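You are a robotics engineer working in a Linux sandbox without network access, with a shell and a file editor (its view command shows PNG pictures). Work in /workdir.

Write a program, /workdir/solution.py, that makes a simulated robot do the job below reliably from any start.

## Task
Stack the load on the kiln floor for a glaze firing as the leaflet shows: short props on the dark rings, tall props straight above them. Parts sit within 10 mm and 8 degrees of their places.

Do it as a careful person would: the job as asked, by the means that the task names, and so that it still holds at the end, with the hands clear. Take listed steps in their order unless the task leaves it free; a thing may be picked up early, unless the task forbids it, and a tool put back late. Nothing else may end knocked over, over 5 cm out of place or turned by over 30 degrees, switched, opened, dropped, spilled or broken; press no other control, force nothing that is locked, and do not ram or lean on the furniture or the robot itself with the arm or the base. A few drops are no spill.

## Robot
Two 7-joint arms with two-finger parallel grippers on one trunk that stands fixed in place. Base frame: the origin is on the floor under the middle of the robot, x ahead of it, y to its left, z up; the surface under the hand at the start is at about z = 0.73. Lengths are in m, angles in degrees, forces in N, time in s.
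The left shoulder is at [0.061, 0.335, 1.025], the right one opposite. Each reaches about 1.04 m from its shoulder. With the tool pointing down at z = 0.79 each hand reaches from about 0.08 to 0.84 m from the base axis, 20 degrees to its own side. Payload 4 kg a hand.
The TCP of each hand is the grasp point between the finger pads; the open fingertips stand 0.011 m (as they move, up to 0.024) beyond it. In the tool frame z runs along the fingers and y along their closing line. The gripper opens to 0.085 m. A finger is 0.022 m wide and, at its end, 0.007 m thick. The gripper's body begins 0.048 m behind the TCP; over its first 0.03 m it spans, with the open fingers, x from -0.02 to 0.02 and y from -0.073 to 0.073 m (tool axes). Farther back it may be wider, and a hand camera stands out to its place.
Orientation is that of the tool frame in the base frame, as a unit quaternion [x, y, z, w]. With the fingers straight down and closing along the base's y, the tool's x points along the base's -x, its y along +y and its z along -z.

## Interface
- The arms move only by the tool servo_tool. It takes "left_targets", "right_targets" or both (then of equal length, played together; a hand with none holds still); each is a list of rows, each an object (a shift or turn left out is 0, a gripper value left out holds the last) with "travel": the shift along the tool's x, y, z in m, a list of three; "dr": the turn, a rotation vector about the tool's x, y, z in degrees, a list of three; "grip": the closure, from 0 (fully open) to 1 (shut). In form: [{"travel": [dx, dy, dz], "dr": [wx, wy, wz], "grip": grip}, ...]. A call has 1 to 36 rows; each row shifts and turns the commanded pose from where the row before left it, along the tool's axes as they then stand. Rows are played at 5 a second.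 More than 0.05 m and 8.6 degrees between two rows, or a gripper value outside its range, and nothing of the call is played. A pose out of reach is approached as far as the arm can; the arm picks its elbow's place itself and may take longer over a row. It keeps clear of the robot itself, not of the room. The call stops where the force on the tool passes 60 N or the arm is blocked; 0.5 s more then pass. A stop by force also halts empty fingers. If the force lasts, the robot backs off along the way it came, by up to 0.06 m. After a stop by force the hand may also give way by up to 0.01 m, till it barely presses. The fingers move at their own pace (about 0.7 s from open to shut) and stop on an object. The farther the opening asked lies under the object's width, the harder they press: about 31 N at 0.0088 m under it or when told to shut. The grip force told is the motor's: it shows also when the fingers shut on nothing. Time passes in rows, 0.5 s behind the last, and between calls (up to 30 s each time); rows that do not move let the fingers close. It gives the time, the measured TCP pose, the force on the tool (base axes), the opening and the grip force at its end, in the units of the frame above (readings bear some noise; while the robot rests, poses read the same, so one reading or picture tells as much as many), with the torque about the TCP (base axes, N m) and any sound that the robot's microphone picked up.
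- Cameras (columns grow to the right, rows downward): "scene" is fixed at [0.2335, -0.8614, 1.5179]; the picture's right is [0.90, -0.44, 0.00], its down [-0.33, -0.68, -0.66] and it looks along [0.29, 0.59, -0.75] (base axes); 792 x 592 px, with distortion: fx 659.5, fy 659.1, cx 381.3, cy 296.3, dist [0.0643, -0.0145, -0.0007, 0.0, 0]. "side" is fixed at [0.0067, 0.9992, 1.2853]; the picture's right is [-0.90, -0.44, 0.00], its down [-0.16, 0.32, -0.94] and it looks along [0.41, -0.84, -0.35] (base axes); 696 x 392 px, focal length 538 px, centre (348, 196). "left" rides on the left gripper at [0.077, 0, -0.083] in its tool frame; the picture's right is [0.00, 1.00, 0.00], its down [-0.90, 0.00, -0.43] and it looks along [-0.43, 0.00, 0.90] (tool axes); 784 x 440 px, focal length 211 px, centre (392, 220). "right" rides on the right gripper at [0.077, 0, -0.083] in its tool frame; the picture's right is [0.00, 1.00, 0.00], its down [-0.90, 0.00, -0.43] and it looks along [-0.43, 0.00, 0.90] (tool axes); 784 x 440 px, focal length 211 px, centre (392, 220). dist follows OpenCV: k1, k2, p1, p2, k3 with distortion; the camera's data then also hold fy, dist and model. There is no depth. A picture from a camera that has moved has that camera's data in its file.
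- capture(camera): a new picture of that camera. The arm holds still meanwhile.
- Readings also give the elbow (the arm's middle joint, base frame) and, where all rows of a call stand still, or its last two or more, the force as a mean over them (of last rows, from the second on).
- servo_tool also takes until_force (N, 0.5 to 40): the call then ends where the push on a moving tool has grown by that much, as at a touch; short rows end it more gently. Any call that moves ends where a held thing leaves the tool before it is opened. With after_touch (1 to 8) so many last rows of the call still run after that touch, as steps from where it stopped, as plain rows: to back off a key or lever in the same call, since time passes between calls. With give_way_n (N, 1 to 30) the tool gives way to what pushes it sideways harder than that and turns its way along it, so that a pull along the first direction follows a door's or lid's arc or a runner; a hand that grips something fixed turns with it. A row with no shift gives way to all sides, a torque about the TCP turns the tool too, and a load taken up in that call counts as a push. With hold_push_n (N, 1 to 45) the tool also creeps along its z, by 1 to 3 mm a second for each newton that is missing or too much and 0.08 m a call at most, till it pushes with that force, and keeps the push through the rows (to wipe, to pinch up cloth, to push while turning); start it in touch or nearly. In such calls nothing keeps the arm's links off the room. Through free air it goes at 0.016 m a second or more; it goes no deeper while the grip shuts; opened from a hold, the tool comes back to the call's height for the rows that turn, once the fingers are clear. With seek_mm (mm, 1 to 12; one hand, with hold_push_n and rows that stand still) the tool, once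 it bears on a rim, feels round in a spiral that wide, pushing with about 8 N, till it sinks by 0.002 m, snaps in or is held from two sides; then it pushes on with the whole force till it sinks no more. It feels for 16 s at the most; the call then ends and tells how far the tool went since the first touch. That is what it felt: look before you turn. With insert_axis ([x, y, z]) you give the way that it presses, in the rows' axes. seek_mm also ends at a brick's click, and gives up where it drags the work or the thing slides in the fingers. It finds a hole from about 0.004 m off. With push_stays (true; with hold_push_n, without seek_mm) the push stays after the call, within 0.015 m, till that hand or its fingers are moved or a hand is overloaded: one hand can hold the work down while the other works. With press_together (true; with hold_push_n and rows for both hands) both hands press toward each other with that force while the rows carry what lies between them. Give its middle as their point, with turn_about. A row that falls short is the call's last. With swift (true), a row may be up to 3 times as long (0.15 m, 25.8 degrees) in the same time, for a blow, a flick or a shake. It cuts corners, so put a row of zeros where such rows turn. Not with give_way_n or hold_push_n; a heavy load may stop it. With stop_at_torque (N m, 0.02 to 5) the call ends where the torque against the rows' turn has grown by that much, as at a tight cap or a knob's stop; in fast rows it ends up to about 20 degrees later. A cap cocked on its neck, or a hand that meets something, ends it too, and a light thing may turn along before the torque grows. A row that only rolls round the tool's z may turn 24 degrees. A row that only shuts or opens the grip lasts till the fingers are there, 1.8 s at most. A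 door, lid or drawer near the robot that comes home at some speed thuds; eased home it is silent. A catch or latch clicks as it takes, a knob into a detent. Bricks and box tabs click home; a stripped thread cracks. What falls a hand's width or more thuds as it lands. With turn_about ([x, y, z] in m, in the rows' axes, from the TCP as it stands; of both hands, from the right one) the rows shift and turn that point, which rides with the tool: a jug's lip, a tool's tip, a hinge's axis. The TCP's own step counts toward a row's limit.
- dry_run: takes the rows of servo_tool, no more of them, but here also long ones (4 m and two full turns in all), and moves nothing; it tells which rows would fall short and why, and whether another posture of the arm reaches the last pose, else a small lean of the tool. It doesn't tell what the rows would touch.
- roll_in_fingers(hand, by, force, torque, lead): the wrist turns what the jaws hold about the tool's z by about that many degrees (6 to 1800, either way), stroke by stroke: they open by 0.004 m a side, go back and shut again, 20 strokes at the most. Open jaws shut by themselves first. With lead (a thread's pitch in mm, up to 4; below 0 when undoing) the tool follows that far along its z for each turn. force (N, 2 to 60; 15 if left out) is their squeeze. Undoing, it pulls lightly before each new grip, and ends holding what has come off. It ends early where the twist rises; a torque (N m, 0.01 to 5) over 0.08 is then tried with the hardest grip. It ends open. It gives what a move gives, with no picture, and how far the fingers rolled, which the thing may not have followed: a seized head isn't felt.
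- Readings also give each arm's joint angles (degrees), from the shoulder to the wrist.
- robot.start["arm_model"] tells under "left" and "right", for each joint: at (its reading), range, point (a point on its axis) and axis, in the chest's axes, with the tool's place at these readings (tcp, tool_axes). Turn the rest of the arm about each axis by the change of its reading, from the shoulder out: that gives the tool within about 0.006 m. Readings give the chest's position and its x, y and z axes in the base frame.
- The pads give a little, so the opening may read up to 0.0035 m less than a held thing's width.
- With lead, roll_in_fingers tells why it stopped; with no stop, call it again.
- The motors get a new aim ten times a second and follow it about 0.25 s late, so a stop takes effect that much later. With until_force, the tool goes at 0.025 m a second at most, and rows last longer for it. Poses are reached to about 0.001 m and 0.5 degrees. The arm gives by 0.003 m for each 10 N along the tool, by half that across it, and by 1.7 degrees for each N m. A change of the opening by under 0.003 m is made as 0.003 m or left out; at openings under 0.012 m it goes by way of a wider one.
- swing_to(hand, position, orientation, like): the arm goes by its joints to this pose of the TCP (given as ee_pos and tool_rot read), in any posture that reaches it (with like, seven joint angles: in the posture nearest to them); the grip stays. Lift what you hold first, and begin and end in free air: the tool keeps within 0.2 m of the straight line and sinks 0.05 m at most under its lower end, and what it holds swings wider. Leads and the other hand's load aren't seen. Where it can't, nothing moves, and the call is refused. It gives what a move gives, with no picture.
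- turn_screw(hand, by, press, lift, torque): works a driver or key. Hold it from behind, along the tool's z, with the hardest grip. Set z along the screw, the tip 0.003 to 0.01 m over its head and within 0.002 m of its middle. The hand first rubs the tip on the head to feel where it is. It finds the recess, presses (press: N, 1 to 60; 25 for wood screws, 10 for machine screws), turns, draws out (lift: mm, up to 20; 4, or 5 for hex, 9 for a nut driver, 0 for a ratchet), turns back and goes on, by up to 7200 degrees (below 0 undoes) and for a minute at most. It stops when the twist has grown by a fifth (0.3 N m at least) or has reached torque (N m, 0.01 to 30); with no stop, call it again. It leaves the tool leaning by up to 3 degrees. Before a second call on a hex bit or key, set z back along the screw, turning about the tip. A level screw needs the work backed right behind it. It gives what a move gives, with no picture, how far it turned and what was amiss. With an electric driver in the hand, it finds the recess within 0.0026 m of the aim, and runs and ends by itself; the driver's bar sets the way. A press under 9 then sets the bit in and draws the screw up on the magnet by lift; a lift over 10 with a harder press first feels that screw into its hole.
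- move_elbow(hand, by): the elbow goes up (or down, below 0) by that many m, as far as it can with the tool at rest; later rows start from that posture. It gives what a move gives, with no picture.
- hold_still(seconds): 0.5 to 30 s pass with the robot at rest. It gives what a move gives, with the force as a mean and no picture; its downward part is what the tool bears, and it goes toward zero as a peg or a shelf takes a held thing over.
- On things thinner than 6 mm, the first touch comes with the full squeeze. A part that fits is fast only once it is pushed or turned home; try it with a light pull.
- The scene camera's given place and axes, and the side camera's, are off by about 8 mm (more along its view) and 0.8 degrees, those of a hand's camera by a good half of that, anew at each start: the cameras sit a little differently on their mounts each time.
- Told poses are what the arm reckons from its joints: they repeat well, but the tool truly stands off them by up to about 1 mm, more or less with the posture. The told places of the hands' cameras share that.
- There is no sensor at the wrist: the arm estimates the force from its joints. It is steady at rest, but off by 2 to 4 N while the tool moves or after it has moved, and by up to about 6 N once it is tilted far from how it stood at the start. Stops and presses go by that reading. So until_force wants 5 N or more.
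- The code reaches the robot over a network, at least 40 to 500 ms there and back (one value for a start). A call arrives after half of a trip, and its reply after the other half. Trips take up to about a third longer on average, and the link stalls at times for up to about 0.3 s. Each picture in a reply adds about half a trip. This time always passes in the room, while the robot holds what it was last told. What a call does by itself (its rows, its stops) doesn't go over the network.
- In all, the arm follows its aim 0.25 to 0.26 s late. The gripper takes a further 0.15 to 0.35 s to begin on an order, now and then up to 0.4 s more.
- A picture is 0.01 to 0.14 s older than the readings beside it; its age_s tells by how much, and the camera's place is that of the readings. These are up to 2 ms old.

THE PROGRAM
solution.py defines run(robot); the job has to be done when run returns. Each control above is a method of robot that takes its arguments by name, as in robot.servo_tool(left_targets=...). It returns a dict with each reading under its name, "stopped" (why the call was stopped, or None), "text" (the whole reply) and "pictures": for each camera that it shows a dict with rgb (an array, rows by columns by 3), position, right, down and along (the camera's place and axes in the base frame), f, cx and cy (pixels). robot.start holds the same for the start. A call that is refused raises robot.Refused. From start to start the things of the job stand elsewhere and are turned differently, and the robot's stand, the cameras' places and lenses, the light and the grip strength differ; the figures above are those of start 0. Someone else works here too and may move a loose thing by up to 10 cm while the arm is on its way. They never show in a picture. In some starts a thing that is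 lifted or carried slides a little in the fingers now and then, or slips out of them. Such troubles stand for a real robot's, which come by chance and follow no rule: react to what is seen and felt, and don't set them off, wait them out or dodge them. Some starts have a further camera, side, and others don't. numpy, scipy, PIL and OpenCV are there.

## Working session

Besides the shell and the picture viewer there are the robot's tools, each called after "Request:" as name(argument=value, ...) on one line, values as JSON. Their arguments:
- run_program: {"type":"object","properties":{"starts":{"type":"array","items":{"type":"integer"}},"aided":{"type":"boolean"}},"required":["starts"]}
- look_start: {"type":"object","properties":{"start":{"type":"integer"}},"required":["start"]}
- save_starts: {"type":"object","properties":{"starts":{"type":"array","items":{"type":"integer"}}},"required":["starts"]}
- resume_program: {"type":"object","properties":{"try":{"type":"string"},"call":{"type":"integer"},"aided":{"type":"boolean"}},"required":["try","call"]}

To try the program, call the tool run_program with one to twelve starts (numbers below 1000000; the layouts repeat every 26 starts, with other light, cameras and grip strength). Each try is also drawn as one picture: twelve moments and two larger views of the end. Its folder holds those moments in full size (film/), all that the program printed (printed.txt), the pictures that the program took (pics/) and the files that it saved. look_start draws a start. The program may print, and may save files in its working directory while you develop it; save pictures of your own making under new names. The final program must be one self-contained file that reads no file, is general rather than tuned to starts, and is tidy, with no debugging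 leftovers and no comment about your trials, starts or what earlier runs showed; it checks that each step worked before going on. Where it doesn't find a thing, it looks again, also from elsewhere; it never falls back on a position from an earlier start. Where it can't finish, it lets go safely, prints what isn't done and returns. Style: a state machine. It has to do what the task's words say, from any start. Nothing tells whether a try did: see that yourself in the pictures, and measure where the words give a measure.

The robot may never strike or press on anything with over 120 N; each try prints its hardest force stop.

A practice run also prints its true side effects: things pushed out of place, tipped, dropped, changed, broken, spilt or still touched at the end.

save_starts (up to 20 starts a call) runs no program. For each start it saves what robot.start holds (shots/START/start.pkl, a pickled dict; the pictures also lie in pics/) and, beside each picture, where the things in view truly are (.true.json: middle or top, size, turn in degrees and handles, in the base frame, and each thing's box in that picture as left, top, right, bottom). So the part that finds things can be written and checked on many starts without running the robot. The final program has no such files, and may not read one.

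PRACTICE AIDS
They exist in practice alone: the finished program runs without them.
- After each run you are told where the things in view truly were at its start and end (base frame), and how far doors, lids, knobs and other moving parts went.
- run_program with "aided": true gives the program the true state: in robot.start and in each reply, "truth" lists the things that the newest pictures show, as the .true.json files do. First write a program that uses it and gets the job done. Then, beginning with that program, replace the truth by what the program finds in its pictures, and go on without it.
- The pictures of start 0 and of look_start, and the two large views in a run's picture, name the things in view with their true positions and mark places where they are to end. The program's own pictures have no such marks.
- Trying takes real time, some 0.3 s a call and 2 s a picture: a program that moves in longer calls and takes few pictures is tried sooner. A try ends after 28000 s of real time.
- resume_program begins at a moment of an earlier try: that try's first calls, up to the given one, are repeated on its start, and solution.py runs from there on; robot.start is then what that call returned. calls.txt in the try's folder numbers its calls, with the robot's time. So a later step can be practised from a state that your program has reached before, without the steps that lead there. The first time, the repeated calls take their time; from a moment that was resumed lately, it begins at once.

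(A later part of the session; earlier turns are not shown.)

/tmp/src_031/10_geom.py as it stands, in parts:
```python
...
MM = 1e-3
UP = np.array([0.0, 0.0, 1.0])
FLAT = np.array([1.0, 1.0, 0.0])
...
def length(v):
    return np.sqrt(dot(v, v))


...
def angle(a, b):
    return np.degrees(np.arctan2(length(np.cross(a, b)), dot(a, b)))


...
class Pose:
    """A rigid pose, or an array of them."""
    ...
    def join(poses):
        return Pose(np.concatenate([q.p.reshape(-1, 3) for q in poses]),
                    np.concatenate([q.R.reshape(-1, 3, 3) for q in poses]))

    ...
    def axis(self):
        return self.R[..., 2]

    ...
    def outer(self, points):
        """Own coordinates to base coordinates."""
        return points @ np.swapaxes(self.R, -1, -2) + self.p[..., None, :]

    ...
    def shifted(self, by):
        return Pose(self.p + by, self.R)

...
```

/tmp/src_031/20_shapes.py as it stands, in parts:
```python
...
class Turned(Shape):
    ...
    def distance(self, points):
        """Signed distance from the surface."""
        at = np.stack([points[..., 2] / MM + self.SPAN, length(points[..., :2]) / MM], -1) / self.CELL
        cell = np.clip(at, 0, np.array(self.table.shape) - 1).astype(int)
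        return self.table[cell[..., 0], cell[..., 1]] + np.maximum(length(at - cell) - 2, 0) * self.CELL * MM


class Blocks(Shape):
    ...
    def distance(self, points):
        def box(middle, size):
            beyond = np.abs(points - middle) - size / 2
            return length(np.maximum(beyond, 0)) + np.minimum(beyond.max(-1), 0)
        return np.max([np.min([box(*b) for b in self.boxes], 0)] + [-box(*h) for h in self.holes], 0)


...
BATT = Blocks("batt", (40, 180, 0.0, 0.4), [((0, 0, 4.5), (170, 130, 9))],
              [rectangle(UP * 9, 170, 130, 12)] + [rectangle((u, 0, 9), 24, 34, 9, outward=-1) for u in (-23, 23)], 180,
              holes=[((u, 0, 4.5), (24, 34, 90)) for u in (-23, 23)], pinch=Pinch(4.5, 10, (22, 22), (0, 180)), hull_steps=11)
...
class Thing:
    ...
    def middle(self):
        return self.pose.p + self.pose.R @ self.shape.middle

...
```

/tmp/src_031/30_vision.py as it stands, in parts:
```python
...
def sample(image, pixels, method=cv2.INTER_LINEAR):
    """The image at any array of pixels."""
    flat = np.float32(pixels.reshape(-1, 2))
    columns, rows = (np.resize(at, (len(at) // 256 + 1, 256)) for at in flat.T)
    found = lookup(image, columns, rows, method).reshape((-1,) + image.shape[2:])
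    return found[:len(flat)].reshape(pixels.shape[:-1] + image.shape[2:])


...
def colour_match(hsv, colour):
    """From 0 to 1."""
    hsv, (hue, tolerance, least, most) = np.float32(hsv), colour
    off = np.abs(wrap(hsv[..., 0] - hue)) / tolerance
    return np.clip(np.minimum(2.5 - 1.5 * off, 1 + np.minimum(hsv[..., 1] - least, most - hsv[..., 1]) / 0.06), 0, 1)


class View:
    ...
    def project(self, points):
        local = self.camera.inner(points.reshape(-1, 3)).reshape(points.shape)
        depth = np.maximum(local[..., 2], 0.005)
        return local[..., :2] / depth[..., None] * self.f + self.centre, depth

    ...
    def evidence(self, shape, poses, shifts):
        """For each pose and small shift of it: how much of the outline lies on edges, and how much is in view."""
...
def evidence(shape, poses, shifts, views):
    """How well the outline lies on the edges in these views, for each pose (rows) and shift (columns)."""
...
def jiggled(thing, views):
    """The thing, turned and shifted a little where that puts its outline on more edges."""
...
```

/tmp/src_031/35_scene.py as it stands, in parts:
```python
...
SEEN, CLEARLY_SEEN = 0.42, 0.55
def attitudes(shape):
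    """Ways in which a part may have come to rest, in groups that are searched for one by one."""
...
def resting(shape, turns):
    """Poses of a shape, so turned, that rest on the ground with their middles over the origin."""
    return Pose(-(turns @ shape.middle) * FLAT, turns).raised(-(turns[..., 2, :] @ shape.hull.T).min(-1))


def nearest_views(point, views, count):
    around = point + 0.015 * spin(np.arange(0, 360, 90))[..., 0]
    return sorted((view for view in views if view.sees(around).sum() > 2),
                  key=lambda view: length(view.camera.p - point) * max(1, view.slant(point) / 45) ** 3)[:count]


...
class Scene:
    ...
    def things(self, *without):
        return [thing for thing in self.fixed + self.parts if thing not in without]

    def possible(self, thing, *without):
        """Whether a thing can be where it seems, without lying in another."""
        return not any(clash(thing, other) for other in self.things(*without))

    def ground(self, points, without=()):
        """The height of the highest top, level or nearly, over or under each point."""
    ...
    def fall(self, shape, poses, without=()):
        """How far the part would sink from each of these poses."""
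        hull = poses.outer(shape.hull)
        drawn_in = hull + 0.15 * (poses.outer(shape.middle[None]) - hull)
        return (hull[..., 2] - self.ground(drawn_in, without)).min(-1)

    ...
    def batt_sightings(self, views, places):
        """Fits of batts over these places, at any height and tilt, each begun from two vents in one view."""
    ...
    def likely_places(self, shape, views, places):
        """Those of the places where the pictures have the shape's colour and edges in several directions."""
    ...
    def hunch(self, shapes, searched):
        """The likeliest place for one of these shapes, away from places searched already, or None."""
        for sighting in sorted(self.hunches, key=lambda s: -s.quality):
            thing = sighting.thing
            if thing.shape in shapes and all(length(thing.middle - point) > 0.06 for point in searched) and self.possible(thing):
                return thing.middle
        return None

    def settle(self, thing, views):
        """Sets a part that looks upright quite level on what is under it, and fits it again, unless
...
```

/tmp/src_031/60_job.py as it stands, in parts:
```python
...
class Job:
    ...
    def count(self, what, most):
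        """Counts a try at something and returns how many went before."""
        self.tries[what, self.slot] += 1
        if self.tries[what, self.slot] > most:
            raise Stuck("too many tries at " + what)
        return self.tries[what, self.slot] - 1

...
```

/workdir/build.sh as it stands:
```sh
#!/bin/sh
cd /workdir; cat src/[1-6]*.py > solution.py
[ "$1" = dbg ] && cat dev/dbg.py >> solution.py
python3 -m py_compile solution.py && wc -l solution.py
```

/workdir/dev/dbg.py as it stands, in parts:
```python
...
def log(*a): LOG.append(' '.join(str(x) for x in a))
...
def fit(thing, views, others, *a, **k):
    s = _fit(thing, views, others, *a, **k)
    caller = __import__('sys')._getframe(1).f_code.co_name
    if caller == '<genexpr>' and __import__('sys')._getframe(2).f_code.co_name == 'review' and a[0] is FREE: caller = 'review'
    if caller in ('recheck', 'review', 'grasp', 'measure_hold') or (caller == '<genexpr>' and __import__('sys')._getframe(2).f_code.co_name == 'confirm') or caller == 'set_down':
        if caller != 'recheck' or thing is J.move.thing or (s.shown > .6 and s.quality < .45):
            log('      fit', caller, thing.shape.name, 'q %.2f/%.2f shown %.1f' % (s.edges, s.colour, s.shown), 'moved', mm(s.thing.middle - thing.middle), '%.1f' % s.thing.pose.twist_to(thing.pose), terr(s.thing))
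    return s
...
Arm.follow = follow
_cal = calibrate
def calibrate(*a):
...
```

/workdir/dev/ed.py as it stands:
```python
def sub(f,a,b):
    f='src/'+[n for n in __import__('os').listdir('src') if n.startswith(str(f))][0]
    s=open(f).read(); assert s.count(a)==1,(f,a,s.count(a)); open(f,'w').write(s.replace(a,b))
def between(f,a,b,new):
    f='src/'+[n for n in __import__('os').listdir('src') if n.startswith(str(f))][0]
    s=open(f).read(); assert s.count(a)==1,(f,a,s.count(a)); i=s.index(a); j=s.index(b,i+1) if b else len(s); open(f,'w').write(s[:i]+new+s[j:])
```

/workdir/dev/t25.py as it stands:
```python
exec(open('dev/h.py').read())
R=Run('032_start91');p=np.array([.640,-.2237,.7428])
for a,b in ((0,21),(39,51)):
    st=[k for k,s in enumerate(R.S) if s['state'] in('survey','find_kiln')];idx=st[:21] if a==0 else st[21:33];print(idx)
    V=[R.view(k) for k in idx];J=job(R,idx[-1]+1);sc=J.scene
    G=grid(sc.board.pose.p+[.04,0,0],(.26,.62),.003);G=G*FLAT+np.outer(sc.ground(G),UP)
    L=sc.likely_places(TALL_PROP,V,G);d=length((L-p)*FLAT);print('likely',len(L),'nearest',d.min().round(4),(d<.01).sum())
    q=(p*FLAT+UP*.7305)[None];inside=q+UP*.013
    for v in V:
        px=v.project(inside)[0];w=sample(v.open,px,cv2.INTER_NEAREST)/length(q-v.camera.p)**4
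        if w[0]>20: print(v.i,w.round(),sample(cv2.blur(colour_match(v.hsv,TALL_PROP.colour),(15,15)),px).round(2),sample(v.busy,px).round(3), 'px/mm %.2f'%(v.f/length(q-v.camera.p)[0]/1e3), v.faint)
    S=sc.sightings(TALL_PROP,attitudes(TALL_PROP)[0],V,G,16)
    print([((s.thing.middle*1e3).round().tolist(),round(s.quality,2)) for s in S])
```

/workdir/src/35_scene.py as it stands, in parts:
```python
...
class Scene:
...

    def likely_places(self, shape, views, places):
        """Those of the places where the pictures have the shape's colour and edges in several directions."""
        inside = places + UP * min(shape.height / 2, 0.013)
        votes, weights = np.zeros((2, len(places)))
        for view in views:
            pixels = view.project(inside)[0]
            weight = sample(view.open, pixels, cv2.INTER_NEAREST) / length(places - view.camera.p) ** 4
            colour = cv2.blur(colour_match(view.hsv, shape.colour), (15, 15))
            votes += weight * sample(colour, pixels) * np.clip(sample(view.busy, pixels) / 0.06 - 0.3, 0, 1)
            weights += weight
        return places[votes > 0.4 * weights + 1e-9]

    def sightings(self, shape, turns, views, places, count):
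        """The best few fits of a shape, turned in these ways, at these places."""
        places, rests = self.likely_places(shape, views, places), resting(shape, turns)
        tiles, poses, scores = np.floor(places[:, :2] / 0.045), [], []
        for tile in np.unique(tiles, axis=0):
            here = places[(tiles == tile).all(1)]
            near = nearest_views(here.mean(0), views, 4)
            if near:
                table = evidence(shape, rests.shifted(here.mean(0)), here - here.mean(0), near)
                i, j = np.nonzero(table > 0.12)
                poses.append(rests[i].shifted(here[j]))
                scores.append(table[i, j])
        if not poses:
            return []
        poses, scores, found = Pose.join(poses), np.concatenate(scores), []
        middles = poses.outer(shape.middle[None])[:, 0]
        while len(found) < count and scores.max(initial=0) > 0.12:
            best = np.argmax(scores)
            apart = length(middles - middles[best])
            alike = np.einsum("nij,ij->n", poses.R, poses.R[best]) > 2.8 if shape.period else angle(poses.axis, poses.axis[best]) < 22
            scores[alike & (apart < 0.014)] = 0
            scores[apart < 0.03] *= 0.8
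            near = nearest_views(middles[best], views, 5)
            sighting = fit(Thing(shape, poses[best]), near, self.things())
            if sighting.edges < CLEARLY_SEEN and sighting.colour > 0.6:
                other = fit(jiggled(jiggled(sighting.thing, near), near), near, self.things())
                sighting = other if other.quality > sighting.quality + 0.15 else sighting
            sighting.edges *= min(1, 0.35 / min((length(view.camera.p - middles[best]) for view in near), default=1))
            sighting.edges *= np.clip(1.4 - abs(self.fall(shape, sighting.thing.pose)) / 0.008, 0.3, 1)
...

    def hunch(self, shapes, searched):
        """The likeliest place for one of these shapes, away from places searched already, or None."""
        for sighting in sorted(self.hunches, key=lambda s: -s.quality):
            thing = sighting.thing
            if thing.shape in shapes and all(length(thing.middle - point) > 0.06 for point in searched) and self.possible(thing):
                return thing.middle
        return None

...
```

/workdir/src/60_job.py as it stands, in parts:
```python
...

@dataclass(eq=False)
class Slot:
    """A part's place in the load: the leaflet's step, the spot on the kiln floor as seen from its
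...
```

```bash
cd /workdir && (time python3 dev/t4.py > /tmp/t4_before.txt) 2>&1 | grep real; python3 - <<'E'
exec(open('dev/ed.py').read())
between(35,'    def likely_places(self','    def hunch(self','''    def likely_places(self, shape, views, places):
        """Those of the places where the pictures have the shape's colour and, near by, edges in several directions."""
        inside = places + UP * min(shape.height / 2, 0.013)
        votes, weights = np.zeros((2, len(places)))
        for view in views:
            pixels = view.project(inside)[0]
            weight = sample(view.open, pixels, cv2.INTER_NEAREST) / length(places - view.camera.p) ** 4
            colour = cv2.blur(colour_match(view.hsv, shape.colour), (15, 15))
            busy = cv2.dilate(np.float32(view.busy), np.ones((int(shape.radius / MM),) * 2))
            votes += weight * sample(colour, pixels) * np.clip(sample(busy, pixels) / 0.06 - 0.3, 0, 1)
            weights += weight
        return places[votes > 0.4 * weights + 1e-9]

    def sightings(self, shape, turns, views, places):
        """Yields fits of a shape, turned in these ways, at these places; the likeliest first."""
        places, rests = self.likely_places(shape, views, places), resting(shape, turns)
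        tiles, poses, scores = np.floor(places[:, :2] / 0.045), [], []
        for tile in np.unique(tiles, axis=0):
            here = places[(tiles == tile).all(1)]
            near = nearest_views(here.mean(0), views, 4)
            if near:
                table = evidence(shape, rests.shifted(here.mean(0)), here - here.mean(0), near)
                i, j = np.nonzero(table > 0.12)
                poses.append(rests[i].shifted(here[j]))
                scores.append(table[i, j])
        if not poses:
            return
        poses, scores = Pose.join(poses), np.concatenate(scores)
        middles = poses.outer(shape.middle[None])[:, 0]
        while scores.max(initial=0) > 0.12:
            best = np.argmax(scores)
            apart = length(middles - middles[best])
            alike = np.einsum("nij,ij->n", poses.R, poses.R[best]) > 2.8 if shape.period else angle(poses.axis, poses.axis[best]) < 22
            scores[alike & (apart < 0.014)] = 0
            scores[apart < 0.03] *= 0.8
            near = nearest_views(middles[best], views, 5)
            sighting = fit(Thing(shape, poses[best]), near, self.things())
            if sighting.edges < CLEARLY_SEEN and sighting.colour > 0.6:
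                other = fit(jiggled(jiggled(sighting.thing, near), near), near, self.things())
                sighting = other if other.quality > sighting.quality + 0.15 else sighting
            sighting.edges *= min(1, 0.35 / min((length(view.camera.p - middles[best]) for view in near), default=1))
            sighting.edges *= np.clip(1.4 - abs(self.fall(shape, sighting.thing.pose)) / 0.008, 0.3, 1)
            yield sighting

    def find(self, shapes, views, places, least):
        """Searches for these parts, and searches on for those that aren't clearly seen. Adds those it finds
        with some least quality and returns their sightings. Keeps the other likely sightings as hunches."""
        shapes, found, added = list(shapes), [], []
        if len(self.clutter):
            places = places[cKDTree(self.clutter).query(places * FLAT + UP * (self.table.top + 0.012), distance_upper_bound=0.015)[0] > 0.015]

        def accept(needed):
            for sighting in sorted(found, key=lambda s: -s.quality):
                thing = sighting.thing
                if thing.shape in shapes and sighting.quality > needed and sighting.shown > 1.2 and self.possible(thing):
                    shapes.remove(thing.shape)
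                    self.parts.append(thing)
                    self.settle(thing, views)
                    found.remove(sighting)
                    added.append(sighting)

        if BATT in shapes:
            found += self.batt_sightings(views, places)
            accept(least)
        places = places * FLAT + np.outer(self.ground(places), UP)
        searches = [(shape, self.sightings(shape, turns, views, places)) for shape in set(shapes) - {BATT} for turns in attitudes(shape)]
        for effort, needed in ((4, CLEARLY_SEEN), (16, least)):
            for shape, search in searches:
                if shape in shapes:
                    found += itertools.islice(search, effort * (1 + shapes.count(shape)))
            accept(needed)
        self.hunches += [sighting for sighting in found if sighting.quality > 0.25]
        near = [thing.distance(self.clutter) < 0.02 for thing in self.parts]
        self.clutter = self.clutter[~np.any(near, 0)] if near else self.clutter
        return added

''')
sub(30,'''@dataclass
class Sighting:''','''@dataclass(eq=False)
class Sighting:''')
E
sed -i 's/S=sc.sightings(TALL_PROP,attitudes(TALL_PROP)\[0\],V,G,16)/S=list(itertools.islice(sc.sightings(TALL_PROP,attitudes(TALL_PROP)[0],V,G),48))/; s/print(\[((s.thing.middle.*/print([(k,(s.thing.middle*1e3).round().tolist(),round(float(s.quality),2)) for k,s in enumerate(S) if s.quality>.35])/; /if w\[0\]>20/d' dev/t25.py; python3 dev/t25.py; (time python3 dev/t4.py > /tmp/t4_after.txt) 2>&1 | grep real; cut -c1-150 /tmp/t4_before.txt; echo; cut -c1-150 /tmp/t4_after.txt
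```

```text
real	2m15.287s
[0, 1, 2, 3, 4, 5, 6, 7, 8, 9, 10, 11, 12, 13, 14, 15, 16, 17, 18, 19, 20]
likely 34550 nearest 0.001 30
[(0, [641.0, -224.0, 743.0], 0.61), (4, [437.0, 489.0, 743.0], 0.54), (13, [222.0, -420.0, 741.0], 0.39), (16, [641.0, -224.0, 743.0], 0.62)]
[36, 37, 38, 39, 40, 41, 42, 43, 44, 45, 46, 47]
likely 31076 nearest 0.001 24
[(0, [642.0, -224.0, 743.0], 0.69), (7, [437.0, 489.0, 744.0], 0.53), (16, [642.0, -224.0, 743.0], 0.69), (18, [222.0, -420.0, 742.0], 0.35)]
real	2m27.977s
008_start1 True clutter 1346 t 2 18 missing [] minq cone pack:0.51/0.65 short prop:0.55/0.80 short prop:0.55/0.76
    salt dish [0.33, 0.483, 0.752] err [-3.6  0.   1.3] tilt 174/0 yaw 0 q 0.67/0.92
    cone pack [0.215, 0.341, 0.756] err [-1.1 -2.7  1.4] tilt 0/0 yaw 4 q 0.51/0.65
008_start3 True clutter 885 t 2 17 missing [] minq tall prop:0.59/0.97 cone pack:0.61/0.81 short prop:0.62/0.92
012_start2 True clutter 929 t 2 17 missing [] minq cone pack:0.54/0.86 vase:0.61/0.97 cup:0.63/0.93
012_start4 True clutter 1433 t 2 17 missing [] minq cone pack:0.56/0.75 lid:0.70/1.00 batt:0.72/0.90
012_start6 True clutter 1142 t 2 16 missing [] minq cone pack:0.59/0.85 cup:0.62/0.95 tall prop:0.64/0.88
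012_start8 True clutter 1073 t 2 19 missing [] minq cone pack:0.58/0.88 vase:0.69/0.96 batt:0.74/0.81
012_start9 True clutter 1135 t 2 18 missing [] minq cone pack:0.57/0.92 tall prop:0.58/0.96 vase:0.64/0.99
012_start11 True clutter 831 t 2 18 missing [] minq cone pack:0.61/0.72 tall prop:0.62/0.93 tall prop:0.66/0.96
012_start13 True clutter 1083 t 2 19 missing [] minq cone pack:0.47/0.85 tall prop:0.56/1.00 tall prop:0.60/0.96
012_start15 True clutter 986 t 2 18 missing [] minq cone pack:0.56/0.84 short prop:0.64/0.85 tall prop:0.70/0.97
012_start16 True clutter 969 t 2 19 missing [] minq cone pack:0.58/0.78 vase:0.66/0.95 short prop:0.70/0.92
012_start20 True clutter 1122 t 2 17 missing [] minq cone pack:0.67/0.87 vase:0.67/0.97 cup:0.75/0.92

008_start1 True clutter 1346 t 2 20 missing [] minq cone pack:0.51/0.65 short prop:0.55/0.80 short prop:0.55/0.76
    salt dish [0.33, 0.483, 0.752] err [-3.6  0.   1.3] tilt 174/0 yaw 0 q 0.67/0.92
    cone pack [0.215, 0.341, 0.756] err [-1.1 -2.7  1.4] tilt 0/0 yaw 4 q 0.51/0.65
008_start3 True clutter 885 t 2 17 missing [] minq tall prop:0.59/0.97 cone pack:0.61/0.81 short prop:0.62/0.92
012_start2 True clutter 929 t 2 19 missing [] minq cone pack:0.54/0.86 vase:0.61/0.97 cup:0.63/0.93
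012_start4 True clutter 1433 t 2 18 missing [] minq cone pack:0.56/0.75 lid:0.70/1.00 batt:0.72/0.90
012_start6 True clutter 1142 t 2 18 missing [] minq cone pack:0.59/0.85 cup:0.62/0.95 tall prop:0.64/0.88
012_start8 True clutter 1073 t 2 21 missing [] minq cone pack:0.58/0.88 vase:0.69/0.96 batt:0.74/0.81
012_start9 True clutter 1135 t 2 20 missing [] minq cone pack:0.57/0.92 tall prop:0.58/0.96 vase:0.64/0.99
012_start11 True clutter 831 t 2 20 missing [] minq cone pack:0.61/0.72 tall prop:0.62/0.93 tall prop:0.66/0.96
012_start13 True clutter 1083 t 2 24 missing [] minq cone pack:0.47/0.85 tall prop:0.56/1.00 tall prop:0.60/0.96
012_start15 True clutter 986 t 2 21 missing [] minq cone pack:0.56/0.84 short prop:0.64/0.85 tall prop:0.70/0.97
012_start16 True clutter 969 t 2 20 missing [] minq cone pack:0.58/0.78 vase:0.66/0.95 short prop:0.70/0.92
012_start20 True clutter 1122 t 2 20 missing [] minq cone pack:0.67/0.87 vase:0.67/0.97 cup:0.75/0.92
```

```bash
cd /workdir && for d in runs/01[78]_* runs/02[0-5]_* runs/03[12]_*; do [ -f $d/log.txt ] || continue; n=$(awk '/^  plan/{exit} /^SURVEY/{n++} END{print n}' $d/log.txt); k=$(grep -c '^FIND_KILN' $d/log.txt); m=$(awk '/^  plan/{exit} /missing/{print; exit}' $d/log.txt); [ -n "$m" -o "$k" -gt 1 ] && echo "$d surveys $n kiln $k $m $(grep calibrate $d/log.txt | tr -d '\n' | sed 's/calibrate//g')"; done | cut -c1-150; echo; cat runs/03[12]_*/log.txt | grep calibrate | sort | uniq -c
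```

```text
runs/017_start32 surveys 1 kiln 2     0.09   0.07
runs/032_start91 surveys 3 kiln 1   missing ['tall prop']    0.09   0.10

      3   calibrate 0.07
     11   calibrate 0.08
      7   calibrate 0.09
      4   calibrate 0.10
      2   calibrate 0.11
      2   calibrate 0.12
      1   calibrate 0.13
      1   calibrate 0.14
      1   calibrate 0.16
```

```bash
cd /workdir && head -8 runs/017_start32/log.txt | cut -c1-200; python3 - <<'E'
import glob,re,collections,numpy as np
Q=collections.defaultdict(list)
for f in glob.glob('runs/03[12]_*/log.txt'):
    for l in open(f):
        m=re.match(r'\s+fit (recheck|grasp|review) (.*?) q ([\d.]+)/([\d.]+) shown ([\d.]+)',l)
        if m: Q[m[1],m[2]].append((float(m[3])*min(1,.3+float(m[4])),float(m[3]),f[5:16]))
for k,v in sorted(Q.items()):
    v.sort(); 
    if v[0][0]<.45: print(k,len(v),'median %.2f'%v[len(v)//2][0],[('%.2f/%.2f'%x[:2],x[2]) for x in v[:3] if x[0]<.45])
E
./build.sh dbg; rm -rf runs/00[1-7]_* runs/01[0134]_*; ls runs | wc -l
```

```text
MAKE_ROOM t=0 call 0
FIND_KILN t=13 call 4
    pic 0 call 6
FIND_KILN t=19 call 6
    pic 1 call 10
    pic 2 call 14
    pic 3 call 16
    pic 4 call 18
('grasp', 'cone pack') 17 median 0.62 [('0.10/0.35', '031_start44'), ('0.16/0.53', '031_start12')]
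('recheck', 'cone pack') 50 median 0.63 [('0.30/0.58', '031_start12'), ('0.35/0.62', '031_start44')]
('recheck', 'disc') 53 median 0.79 [('0.20/0.68', '031_start40'), ('0.23/0.67', '032_start92'), ('0.26/0.81', '032_start93')]
('recheck', 'egg cup') 59 median 0.75 [('0.03/0.10', '032_start91'), ('0.33/0.36', '031_start40')]
('recheck', 'lid') 52 median 0.78 [('0.34/0.65', '032_start92')]
('recheck', 'salt dish') 98 median 0.82 [('0.04/0.13', '031_start12')]
('recheck', 'short prop') 171 median 0.77 [('0.30/0.30', '032_start93')]
('recheck', 'tall prop') 120 median 0.76 [('0.39/0.39', '032_start88')]
('review', 'egg cup') 23 median 0.80 [('0.02/0.07', '032_start91'), ('0.10/0.13', '031_start40')]
('review', 'salt dish') 55 median 0.81 [('0.05/0.18', '031_start12')]
('review', 'short prop') 92 median 0.80 [('0.30/0.30', '032_start93')]
('review', 'tall prop') 67 median 0.82 [('0.19/0.19', '032_start88')]
1972 solution.py
120
```

Request:
run_program(starts=[91,84,85,86,87,94,95,97,98,99], aided=true)

```text
start 91: the program ran to its end; ended at 867 s after 426 calls; force stops 0; side effects: none; picture: runs/033_start91/film.png
truly, at the start (base frame, m): kiln floor middle [0.463, 0.05, 0.761], turned -90.0 degrees; short kiln prop middle [0.438, 0.479, 0.743], turned -180.0 degrees; short kiln prop middle [0.382, 0.449, 0.76], turned 42.0 degrees; short kiln prop middle [0.282, 0.292, 0.76], turned 176.0 degrees; vented kiln batt middle [0.505, 0.305, 0.751], turned -90.0 degrees; tall kiln prop middle [0.528, -0.392, 0.761], turned -5.0 degrees; tall kiln prop middle [0.439, -0.325, 0.77], turned -27.0 degrees; tall kiln prop middle [0.641, -0.223, 0.743], turned -94.0 degrees; vented kiln batt middle [0.505, -0.205, 0.751], turned -90.0 degrees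; salt dish middle [0.318, 0.412, 0.752], turned 180.0 degrees; small tumbler middle [0.422, -0.417, 0.755], turned 3.0 degrees; salt dish middle [0.38, 0.325, 0.752], turned -90.0 degrees; small tumbler middle [0.34, -0.199, 0.764], turned 52.0 degrees; cone pack middle [0.269, -0.007, 0.756], turned -151.0 degrees; egg cup middle [0.342, -0.312, 0.76], turned -21.0 degrees; little jar middle [0.38, 0.24, 0.76], turned -90.0 degrees
truly, at the end (base frame, m): kiln floor middle [0.463, 0.05, 0.761], turned -90.0 degrees; short kiln prop middle [0.518, 0.051, 0.805], turned 18.0 degrees; short kiln prop middle [0.425, -0.015, 0.805], turned -93.0 degrees; short kiln prop middle [0.424, 0.118, 0.805], turned -153.0 degrees; vented kiln batt middle [0.471, 0.05, 0.901], turned -90.0 degrees; tall kiln prop middle [0.423, -0.015, 0.866], turned 26.0 degrees; tall kiln prop middle [0.422, 0.116, 0.866], turned -117.0 degrees; tall kiln prop middle [0.52, 0.054, 0.866], turned -49.0 degrees; vented kiln batt middle [0.47, 0.051, 0.83], turned -90.0 degrees; salt dish middle [0.498, -0.007, 0.797], turned -135.0 degrees; small tumbler middle [0.499, -0.008, 0.86], turned -75.0 degrees; salt dish middle [0.499, 0.11, 0.797], turned 165.0 degrees; small tumbler middle [0.499, 0.109, 0.86], turned -39.0 degrees; cone pack middle [0.429, 0.05, 0.801], turned -89.0 degrees; egg cup middle [0.428, 0.051, 0.856], turned 101.0 degrees; little jar middle [0.499, 0.109, 0.927], turned -15.0 degrees
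The load is stacked.
t 867 calls 426 pics 151 real 680 cpu 56 mem 302

start 84: the program ran to its end; ended at 837 s after 432 calls; force stops 0; side effects: none; picture: runs/033_start84/film.png
truly, at the start (base frame, m): kiln floor middle [0.58, -0.13, 0.761], turned 96.0 degrees; short kiln prop middle [0.367, 0.279, 0.76], turned 92.0 degrees; short kiln prop middle [0.377, 0.204, 0.76], turned 10.0 degrees; short kiln prop middle [0.511, 0.018, 0.76], turned 161.0 degrees; vented kiln batt middle [0.605, 0.155, 0.751], turned -90.0 degrees; tall kiln prop middle [0.596, -0.549, 0.761], turned 70.0 degrees; tall kiln prop middle [0.531, -0.548, 0.743], turned 180.0 degrees; tall kiln prop middle [0.479, -0.447, 0.77], turned -57.0 degrees; vented kiln batt middle [0.605, -0.355, 0.751], turned -90.0 degrees; salt dish middle [0.449, 0.243, 0.752], turned 27.0 degrees; small tumbler middle [0.524, -0.624, 0.755], turned -13.0 degrees; salt dish middle [0.48, 0.175, 0.752], turned -90.0 degrees; small tumbler middle [0.403, -0.416, 0.764], turned 62.0 degrees; cone pack middle [0.392, 0.089, 0.756], turned 147.0 degrees; egg cup middle [0.469, -0.298, 0.76], turned -75.0 degrees; little jar middle [0.48, 0.09, 0.76], turned -90.0 degrees
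truly, at the end (base frame, m): kiln floor middle [0.58, -0.13, 0.761], turned 96.0 degrees; short kiln prop middle [0.525, -0.136, 0.805], turned -111.0 degrees; short kiln prop middle [0.613, -0.06, 0.805], turned -150.0 degrees; short kiln prop middle [0.626, -0.192, 0.805], turned -27.0 degrees; vented kiln batt middle [0.572, -0.132, 0.901], turned -84.0 degrees; tall kiln prop middle [0.612, -0.062, 0.866], turned 46.0 degrees; tall kiln prop middle [0.526, -0.137, 0.866], turned -6.0 degrees; tall kiln prop middle [0.625, -0.193, 0.866], turned -106.0 degrees; vented kiln batt middle [0.572, -0.131, 0.83], turned -84.0 degrees; salt dish middle [0.539, -0.077, 0.797], turned 156.0 degrees; small tumbler middle [0.538, -0.078, 0.86], turned 98.0 degrees; salt dish middle [0.551, -0.191, 0.797], turned 141.0 degrees; small tumbler middle [0.55, -0.191, 0.86], turned -160.0 degrees; cone pack middle [0.614, -0.127, 0.801], turned 95.0 degrees; egg cup middle [0.613, -0.127, 0.856], turned 81.0 degrees; little jar middle [0.55, -0.192, 0.927], turned 21.0 degrees
The load is stacked.
t 837 calls 432 pics 155 real 657 cpu 57 mem 302

start 85: the program ran to its end; ended at 835 s after 418 calls; force stops 0; side effects: none; picture: runs/033_start85/film.png
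truly, at the start (base frame, m): kiln floor middle [0.463, 0.0, 0.761], turned -90.0 degrees; short kiln prop middle [0.327, 0.369, 0.76], turned -90.0 degrees; short kiln prop middle [0.349, 0.302, 0.76], turned 103.0 degrees; short kiln prop middle [0.433, 0.143, 0.76], turned 99.0 degrees; vented kiln batt middle [0.505, 0.255, 0.751], turned -90.0 degrees; tall kiln prop middle [0.435, -0.466, 0.761], turned 128.0 degrees; tall kiln prop middle [0.293, -0.386, 0.77], turned -115.0 degrees; tall kiln prop middle [0.303, -0.299, 0.77], turned -179.0 degrees; vented kiln batt middle [0.505, -0.255, 0.751], turned -90.0 degrees; salt dish middle [0.469, 0.408, 0.75], turned 9.0 degrees; small tumbler middle [0.434, -0.417, 0.759], turned 178.0 degrees; salt dish middle [0.39, 0.396, 0.752], turned 97.0 degrees; small tumbler middle [0.38, -0.28, 0.764], turned -90.0 degrees; cone pack middle [0.271, 0.173, 0.756], turned 82.0 degrees; egg cup middle [0.38, -0.205, 0.76], turned -90.0 degrees; little jar middle [0.344, 0.168, 0.76], turned -123.0 degrees
truly, at the end (base frame, m): kiln floor middle [0.463, 0.0, 0.761], turned -90.0 degrees; short kiln prop middle [0.518, 0.0, 0.805], turned -43.0 degrees; short kiln prop middle [0.422, -0.065, 0.805], turned -2.0 degrees; short kiln prop middle [0.424, 0.067, 0.805], turned -65.0 degrees; vented kiln batt middle [0.47, 0.0, 0.901], turned -90.0 degrees; tall kiln prop middle [0.517, 0.0, 0.866], turned 37.0 degrees; tall kiln prop middle [0.424, -0.066, 0.866], turned 20.0 degrees; tall kiln prop middle [0.423, 0.066, 0.866], turned 108.0 degrees; vented kiln batt middle [0.47, 0.0, 0.83], turned -90.0 degrees; salt dish middle [0.498, 0.058, 0.797], turned -122.0 degrees; small tumbler middle [0.498, -0.058,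 0.86], turned 23.0 degrees; salt dish middle [0.499, -0.058, 0.797], turned 141.0 degrees; small tumbler middle [0.499, 0.058, 0.86], turned -165.0 degrees; cone pack middle [0.428, 0.0, 0.801], turned -90.0 degrees; egg cup middle [0.429, 0.001, 0.856], turned -60.0 degrees; little jar middle [0.499, 0.059, 0.927], turned -33.0 degrees
The load is stacked.
t 835 calls 418 pics 150 real 671 cpu 54 mem 302

start 86: the program ran to its end; ended at 844 s after 404 calls; force stops 0; side effects: none; picture: runs/033_start86/film.png
truly, at the start (base frame, m): kiln floor middle [0.563, 0.1, 0.761], turned -90.0 degrees; short kiln prop middle [0.459, 0.483, 0.76], turned 39.0 degrees; short kiln prop middle [0.377, 0.414, 0.76], turned 43.0 degrees; short kiln prop middle [0.37, 0.338, 0.76], turned -23.0 degrees; vented kiln batt middle [0.605, 0.355, 0.751], turned -90.0 degrees; tall kiln prop middle [0.484, -0.195, 0.77], turned 177.0 degrees; tall kiln prop middle [0.497, -0.077, 0.77], turned 180.0 degrees; tall kiln prop middle [0.497, -0.129, 0.77], turned -140.0 degrees; vented kiln batt middle [0.605, -0.155, 0.751], turned -90.0 degrees; salt dish middle [0.581, 0.509, 0.749], turned 108.0 degrees; small tumbler middle [0.405, -0.361, 0.755], turned -123.0 degrees; salt dish middle [0.462, 0.394, 0.752], turned -128.0 degrees; small tumbler middle [0.496, -0.393, 0.755], turned 136.0 degrees; cone pack middle [0.447, 0.314, 0.756], turned 12.0 degrees; egg cup middle [0.516, -0.284, 0.76], turned 76.0 degrees; little jar middle [0.497, 0.251, 0.76], turned -93.0 degrees
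truly, at the end (base frame, m): kiln floor middle [0.563, 0.1, 0.761], turned -90.0 degrees; short kiln prop middle [0.619, 0.1, 0.805], turned -52.0 degrees; short kiln prop middle [0.525, 0.034, 0.805], turned -90.0 degrees; short kiln prop middle [0.524, 0.166, 0.805], turned -100.0 degrees; vented kiln batt middle [0.571, 0.1, 0.901], turned -90.0 degrees; tall kiln prop middle [0.619, 0.1, 0.866], turned -34.0 degrees; tall kiln prop middle [0.525, 0.167, 0.866], turned 150.0 degrees; tall kiln prop middle [0.524, 0.034, 0.866], turned -138.0 degrees; vented kiln batt middle [0.572, 0.099, 0.83], turned 90.0 degrees; salt dish middle [0.6, 0.041, 0.797], turned 61.0 degrees; small tumbler middle [0.6, 0.157, 0.86], turned -167.0 degrees; salt dish middle [0.599, 0.158, 0.797], turned 96.0 degrees; small tumbler middle [0.599, 0.042, 0.86], turned 90.0 degrees; cone pack middle [0.529, 0.099, 0.801], turned -90.0 degrees; egg cup middle [0.53, 0.1, 0.856], turned 76.0 degrees; little jar middle [0.599, 0.158, 0.927], turned 44.0 degrees
The load is stacked.
t 844 calls 404 pics 146 real 643 cpu 51 mem 295

start 87: the program ran to its end; ended at 819 s after 421 calls; force stops 0; side effects: none; picture: runs/033_start87/film.png
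truly, at the start (base frame, m): kiln floor middle [0.515, -0.086, 0.761], turned 90.0 degrees; short kiln prop middle [0.308, 0.191, 0.76], turned 75.0 degrees; short kiln prop middle [0.307, 0.142, 0.76], turned 68.0 degrees; short kiln prop middle [0.35, 0.19, 0.76], turned -90.0 degrees; vented kiln batt middle [0.555, 0.205, 0.751], turned -90.0 degrees; tall kiln prop middle [0.449, -0.234, 0.77], turned 64.0 degrees; tall kiln prop middle [0.354, -0.502, 0.743], turned 178.0 degrees; tall kiln prop middle [0.362, -0.302, 0.77], turned 104.0 degrees; vented kiln batt middle [0.555, -0.305, 0.751], turned -90.0 degrees; salt dish middle [0.409, 0.312, 0.752], turned 159.0 degrees; small tumbler middle [0.436, -0.481, 0.755], turned -179.0 degrees; salt dish middle [0.444, 0.205, 0.752], turned -167.0 degrees; small tumbler middle [0.445, -0.298, 0.764], turned 95.0 degrees; cone pack middle [0.568, 0.069, 0.756], turned -105.0 degrees; egg cup middle [0.529, -0.443, 0.76], turned 54.0 degrees; little jar middle [0.437, 0.108, 0.76], turned -30.0 degrees
truly, at the end (base frame, m): kiln floor middle [0.515, -0.086, 0.761], turned 90.0 degrees; short kiln prop middle [0.46, -0.085, 0.805], turned -104.0 degrees; short kiln prop middle [0.553, -0.151, 0.805], turned -128.0 degrees; short kiln prop middle [0.554, -0.02, 0.805], turned -1.0 degrees; vented kiln batt middle [0.507, -0.086, 0.901], turned 90.0 degrees; tall kiln prop middle [0.553, -0.153, 0.866], turned 32.0 degrees; tall kiln prop middle [0.459, -0.084, 0.866], turned -79.0 degrees; tall kiln prop middle [0.554, -0.02, 0.866], turned -108.0 degrees; vented kiln batt middle [0.507, -0.086, 0.83], turned -90.0 degrees; salt dish middle [0.479, -0.027, 0.797], turned 40.0 degrees; small tumbler middle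 [0.479, -0.027, 0.86], turned 180.0 degrees; salt dish middle [0.479, -0.144, 0.797], turned 12.0 degrees; small tumbler middle [0.479, -0.144, 0.86], turned 121.0 degrees; cone pack middle [0.549, -0.086, 0.801], turned 89.0 degrees; egg cup middle [0.55, -0.087, 0.856], turned -98.0 degrees; little jar middle [0.478, -0.144, 0.927], turned -165.0 degrees
The load is stacked.
t 819 calls 421 pics 147 real 657 cpu 53 mem 302

start 94: the program ran to its end; ended at 930 s after 465 calls; force stops 0; side effects: none; picture: runs/033_start94/film.png
truly, at the start (base frame, m): kiln floor middle [0.463, 0.0, 0.761], turned -90.0 degrees; short kiln prop middle [0.507, 0.381, 0.76], turned 173.0 degrees; short kiln prop middle [0.263, 0.312, 0.76], turned -8.0 degrees; short kiln prop middle [0.3, 0.24, 0.76], turned -90.0 degrees; vented kiln batt middle [0.505, 0.255, 0.751], turned -90.0 degrees; tall kiln prop middle [0.302, -0.316, 0.77], turned -152.0 degrees; tall kiln prop middle [0.374, -0.498, 0.761], turned -15.0 degrees; tall kiln prop middle [0.285, -0.256, 0.77], turned 83.0 degrees; vented kiln batt middle [0.505, -0.255, 0.751], turned -90.0 degrees; salt dish middle [0.434, 0.397, 0.752], turned -39.0 degrees; small tumbler middle [0.388, -0.204, 0.764], turned -62.0 degrees; salt dish middle [0.355, 0.282, 0.752], turned 68.0 degrees; small tumbler middle [0.561, -0.428, 0.749], turned 3.0 degrees; cone pack middle [0.315, 0.186, 0.756], turned 82.0 degrees; egg cup middle [0.455, -0.473, 0.751], turned 26.0 degrees; little jar middle [0.38, 0.19, 0.76], turned -90.0 degrees
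truly, at the end (base frame, m): kiln floor middle [0.463, 0.0, 0.761], turned -90.0 degrees; short kiln prop middle [0.518, -0.001, 0.805], turned -114.0 degrees; short kiln prop middle [0.424, -0.065, 0.805], turned -176.0 degrees; short kiln prop middle [0.424, 0.066, 0.805], turned -167.0 degrees; vented kiln batt middle [0.47, -0.001, 0.901], turned -90.0 degrees; tall kiln prop middle [0.425, -0.066, 0.866], turned 117.0 degrees; tall kiln prop middle [0.517, -0.001, 0.866], turned -31.0 degrees; tall kiln prop middle [0.422, 0.066, 0.866], turned 170.0 degrees; vented kiln batt middle [0.471, 0.0, 0.83], turned -90.0 degrees; salt dish middle [0.499, -0.058, 0.797], turned 8.0 degrees; small tumbler middle [0.499, 0.057, 0.86], turned -135.0 degrees; salt dish middle [0.498, 0.057, 0.797], turned 6.0 degrees; small tumbler middle [0.498, -0.058, 0.86], turned 85.0 degrees; cone pack middle [0.429, 0.0, 0.801], turned -90.0 degrees; egg cup middle [0.429, 0.0, 0.856], turned -45.0 degrees; little jar middle [0.498, 0.058, 0.927], turned -15.0 degrees
Halted in CARRY: stopped in row 27 (left hand): the held thing left the tool; the commanded pose is now the measured one
The load is stacked.
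t 930 calls 465 pics 164 real 718 cpu 63 mem 295

start 95: the program ran to its end; ended at 712 s after 408 calls; force stops 0; side effects: none; picture: runs/033_start95/film.png
truly, at the start (base frame, m): kiln floor middle [0.413, 0.05, 0.761], turned -90.0 degrees; short kiln prop middle [0.212, 0.403, 0.76], turned 119.0 degrees; short kiln prop middle [0.27, 0.37, 0.76], turned -146.0 degrees; short kiln prop middle [0.25, 0.29, 0.76], turned -90.0 degrees; vented kiln batt middle [0.455, 0.305, 0.751], turned -90.0 degrees; tall kiln prop middle [0.338, -0.399, 0.761], turned 134.0 degrees; tall kiln prop middle [0.257, -0.407, 0.761], turned 170.0 degrees; tall kiln prop middle [0.411, -0.404, 0.761], turned -94.0 degrees; vented kiln batt middle [0.455, -0.205, 0.751], turned -90.0 degrees; salt dish middle [0.318, 0.429, 0.752], turned 76.0 degrees; small tumbler middle [0.33, -0.305, 0.764], turned -90.0 degrees; salt dish middle [0.391, 0.43, 0.752], turned 77.0 degrees; small tumbler middle [0.35, -0.239, 0.764], turned 125.0 degrees; cone pack middle [0.225, 0.233, 0.756], turned -31.0 degrees; egg cup middle [0.347, -0.158, 0.76], turned -97.0 degrees; little jar middle [0.33, 0.24, 0.76], turned -90.0 degrees
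truly, at the end (base frame, m): kiln floor middle [0.413, 0.05, 0.761], turned -90.0 degrees; short kiln prop middle [0.467, 0.051, 0.805], turned -1.0 degrees; short kiln prop middle [0.373, -0.015, 0.805], turned 48.0 degrees; short kiln prop middle [0.373, 0.117, 0.805], turned -180.0 degrees; vented kiln batt middle [0.421, 0.049, 0.83], turned -90.0 degrees; tall kiln prop middle [0.374, 0.117, 0.866], turned 88.0 degrees; tall kiln prop middle [0.469, 0.051, 0.866], turned 126.0 degrees; tall kiln prop middle [0.374, -0.017, 0.866], turned 27.0 degrees; vented kiln batt middle [0.421, 0.05, 0.901], turned -90.0 degrees; salt dish middle [0.449, -0.007, 0.797], turned 121.0 degrees; small tumbler middle [0.45, -0.008, 0.86], turned -150.0 degrees; salt dish middle [0.448, 0.109, 0.797], turned 45.0 degrees; small tumbler middle [0.449, 0.109, 0.86], turned 18.0 degrees; cone pack middle [0.378, 0.049, 0.801], turned -90.0 degrees; egg cup middle [0.378, 0.05, 0.856], turned -8.0 degrees; little jar middle [0.449, 0.109, 0.927], turned -15.0 degrees
The load is stacked.
t 712 calls 408 pics 146 real 583 cpu 50 mem 302

start 97: the program ran to its end; ended at 745 s after 410 calls; force stops 0; side effects: none; picture: runs/033_start97/film.png
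truly, at the start (base frame, m): kiln floor middle [0.572, 0.158, 0.761], turned 178.0 degrees; short kiln prop middle [0.415, 0.539, 0.743], turned -174.0 degrees; short kiln prop middle [0.597, 0.485, 0.76], turned 9.0 degrees; short kiln prop middle [0.398, 0.343, 0.76], turned -89.0 degrees; vented kiln batt middle [0.603, 0.361, 0.751], turned -89.0 degrees; tall kiln prop middle [0.605, -0.267, 0.77], turned 61.0 degrees; tall kiln prop middle [0.405, -0.394, 0.761], turned 22.0 degrees; tall kiln prop middle [0.472, -0.155, 0.77], turned -81.0 degrees; vented kiln batt middle [0.61, -0.148, 0.751], turned -89.0 degrees; salt dish middle [0.491, 0.46, 0.752], turned -58.0 degrees; small tumbler middle [0.449, -0.258, 0.764], turned -161.0 degrees; salt dish middle [0.361, 0.397, 0.752], turned 87.0 degrees; small tumbler middle [0.524, -0.389, 0.755], turned 37.0 degrees; cone pack middle [0.384, 0.289, 0.756], turned -53.0 degrees; egg cup middle [0.465, -0.073, 0.76], turned -50.0 degrees; little jar middle [0.484, 0.338, 0.76], turned -85.0 degrees
truly, at the end (base frame, m): kiln floor middle [0.572, 0.158, 0.761], turned 178.0 degrees; short kiln prop middle [0.57, 0.101, 0.805], turned 24.0 degrees; short kiln prop middle [0.507, 0.2, 0.805], turned -172.0 degrees; short kiln prop middle [0.639, 0.194, 0.805], turned 75.0 degrees; vented kiln batt middle [0.573, 0.149, 0.83], turned -1.0 degrees; tall kiln prop middle [0.507, 0.199, 0.866], turned 15.0 degrees; tall kiln prop middle [0.571, 0.105, 0.866], turned -58.0 degrees; tall kiln prop middle [0.639, 0.195, 0.866], turned -58.0 degrees; vented kiln batt middle [0.572, 0.15, 0.901], turned 178.0 degrees; salt dish middle [0.63, 0.12, 0.797], turned -121.0 degrees; small tumbler middle [0.628,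 0.121, 0.86], turned -45.0 degrees; salt dish middle [0.513, 0.124, 0.797], turned 42.0 degrees; small tumbler middle [0.513, 0.124, 0.86], turned -54.0 degrees; cone pack middle [0.572, 0.192, 0.801], turned 178.0 degrees; egg cup middle [0.572, 0.192, 0.856], turned 39.0 degrees; little jar middle [0.628, 0.12, 0.927], turned -133.0 degrees
The load is stacked.
t 745 calls 410 pics 146 real 608 cpu 54 mem 302

start 98: the program ran to its end; ended at 1023 s after 438 calls; force stops 0; side effects: none; picture: runs/033_start98/film.png
truly, at the start (base frame, m): kiln floor middle [0.516, 0.089, 0.761], turned -176.0 degrees; short kiln prop middle [0.343, 0.54, 0.743], turned 4.0 degrees; short kiln prop middle [0.35, 0.4, 0.76], turned -90.0 degrees; short kiln prop middle [0.425, 0.342, 0.76], turned -156.0 degrees; vented kiln batt middle [0.555, 0.355, 0.751], turned -90.0 degrees; tall kiln prop middle [0.388, -0.105, 0.77], turned -82.0 degrees; tall kiln prop middle [0.35, -0.2, 0.77], turned -90.0 degrees; tall kiln prop middle [0.422, -0.274, 0.77], turned 178.0 degrees; vented kiln batt middle [0.555, -0.155, 0.751], turned -90.0 degrees; salt dish middle [0.457, 0.508, 0.75], turned 131.0 degrees; small tumbler middle [0.346, -0.379, 0.755], turned -106.0 degrees; salt dish middle [0.436, 0.405, 0.752], turned 71.0 degrees; small tumbler middle [0.496, -0.373, 0.755], turned 25.0 degrees; cone pack middle [0.368, 0.279, 0.756], turned 162.0 degrees; egg cup middle [0.331, -0.11, 0.76], turned 123.0 degrees; little jar middle [0.445, 0.259, 0.76], turned 155.0 degrees
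truly, at the end (base frame, m): kiln floor middle [0.516, 0.089, 0.761], turned -176.0 degrees; short kiln prop middle [0.519, 0.032, 0.805], turned -120.0 degrees; short kiln prop middle [0.448, 0.123, 0.805], turned 169.0 degrees; short kiln prop middle [0.579, 0.131, 0.805], turned 28.0 degrees; vented kiln batt middle [0.517, 0.081, 0.901], turned 4.0 degrees; tall kiln prop middle [0.578, 0.133, 0.866], turned 14.0 degrees; tall kiln prop middle [0.446, 0.124, 0.866], turned 4.0 degrees; tall kiln prop middle [0.52, 0.035, 0.866], turned 1.0 degrees; vented kiln batt middle [0.516, 0.081, 0.83], turned 4.0 degrees; salt dish middle [0.46, 0.049, 0.797], turned -169.0 degrees; small tumbler middle [0.459, 0.05, 0.86], turned 48.0 degrees; salt dish middle [0.576, 0.057, 0.797], turned 119.0 degrees; small tumbler middle [0.577, 0.057, 0.86], turned -17.0 degrees; cone pack middle [0.514, 0.122, 0.801], turned -176.0 degrees; egg cup middle [0.513, 0.123, 0.856], turned -23.0 degrees; little jar middle [0.575, 0.056, 0.927], turned 97.0 degrees
The load is stacked.
t 1023 calls 438 pics 157 real 733 cpu 58 mem 302

start 99: the program ran to its end; ended at 900 s after 429 calls; force stops 0; side effects: none; picture: runs/033_start99/film.png
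truly, at the start (base frame, m): kiln floor middle [0.463, 0.1, 0.761], turned -90.0 degrees; short kiln prop middle [0.443, 0.537, 0.743], turned 178.0 degrees; short kiln prop middle [0.319, 0.408, 0.76], turned 68.0 degrees; short kiln prop middle [0.3, 0.34, 0.76], turned -90.0 degrees; vented kiln batt middle [0.505, 0.355, 0.751], turned -90.0 degrees; tall kiln prop middle [0.397, -0.358, 0.761], turned -109.0 degrees; tall kiln prop middle [0.324, -0.161, 0.77], turned -101.0 degrees; tall kiln prop middle [0.464, -0.348, 0.761], turned -102.0 degrees; vented kiln batt middle [0.505, -0.155, 0.751], turned -90.0 degrees; salt dish middle [0.277, 0.495, 0.752], turned 160.0 degrees; small tumbler middle [0.305, -0.228, 0.764], turned -68.0 degrees; salt dish middle [0.38, 0.375, 0.752], turned -90.0 degrees; small tumbler middle [0.38, -0.18, 0.764], turned -90.0 degrees; cone pack middle [0.297, 0.289, 0.756], turned -15.0 degrees; egg cup middle [0.38, -0.105, 0.76], turned -90.0 degrees; little jar middle [0.38, 0.29, 0.76], turned -90.0 degrees
truly, at the end (base frame, m): kiln floor middle [0.463, 0.1, 0.761], turned -90.0 degrees; short kiln prop middle [0.517, 0.099, 0.805], turned 40.0 degrees; short kiln prop middle [0.425, 0.034, 0.805], turned -36.0 degrees; short kiln prop middle [0.423, 0.165, 0.805], turned -135.0 degrees; vented kiln batt middle [0.47, 0.1, 0.901], turned -90.0 degrees; tall kiln prop middle [0.518, 0.101, 0.866], turned 162.0 degrees; tall kiln prop middle [0.424, 0.167, 0.866], turned -87.0 degrees; tall kiln prop middle [0.423, 0.034, 0.866], turned -118.0 degrees; vented kiln batt middle [0.47, 0.1, 0.83], turned 90.0 degrees; salt dish middle [0.499, 0.042, 0.797], turned -169.0 degrees; small tumbler middle [0.499, 0.042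, 0.86], turned -174.0 degrees; salt dish middle [0.499, 0.158, 0.797], turned 165.0 degrees; small tumbler middle [0.5, 0.158, 0.86], turned -165.0 degrees; cone pack middle [0.429, 0.1, 0.801], turned -90.0 degrees; egg cup middle [0.428, 0.101, 0.856], turned -30.0 degrees; little jar middle [0.499, 0.158, 0.927], turned 120.0 degrees
The load is stacked.
t 899 calls 429 pics 152 real 684 cpu 53 mem 302
```

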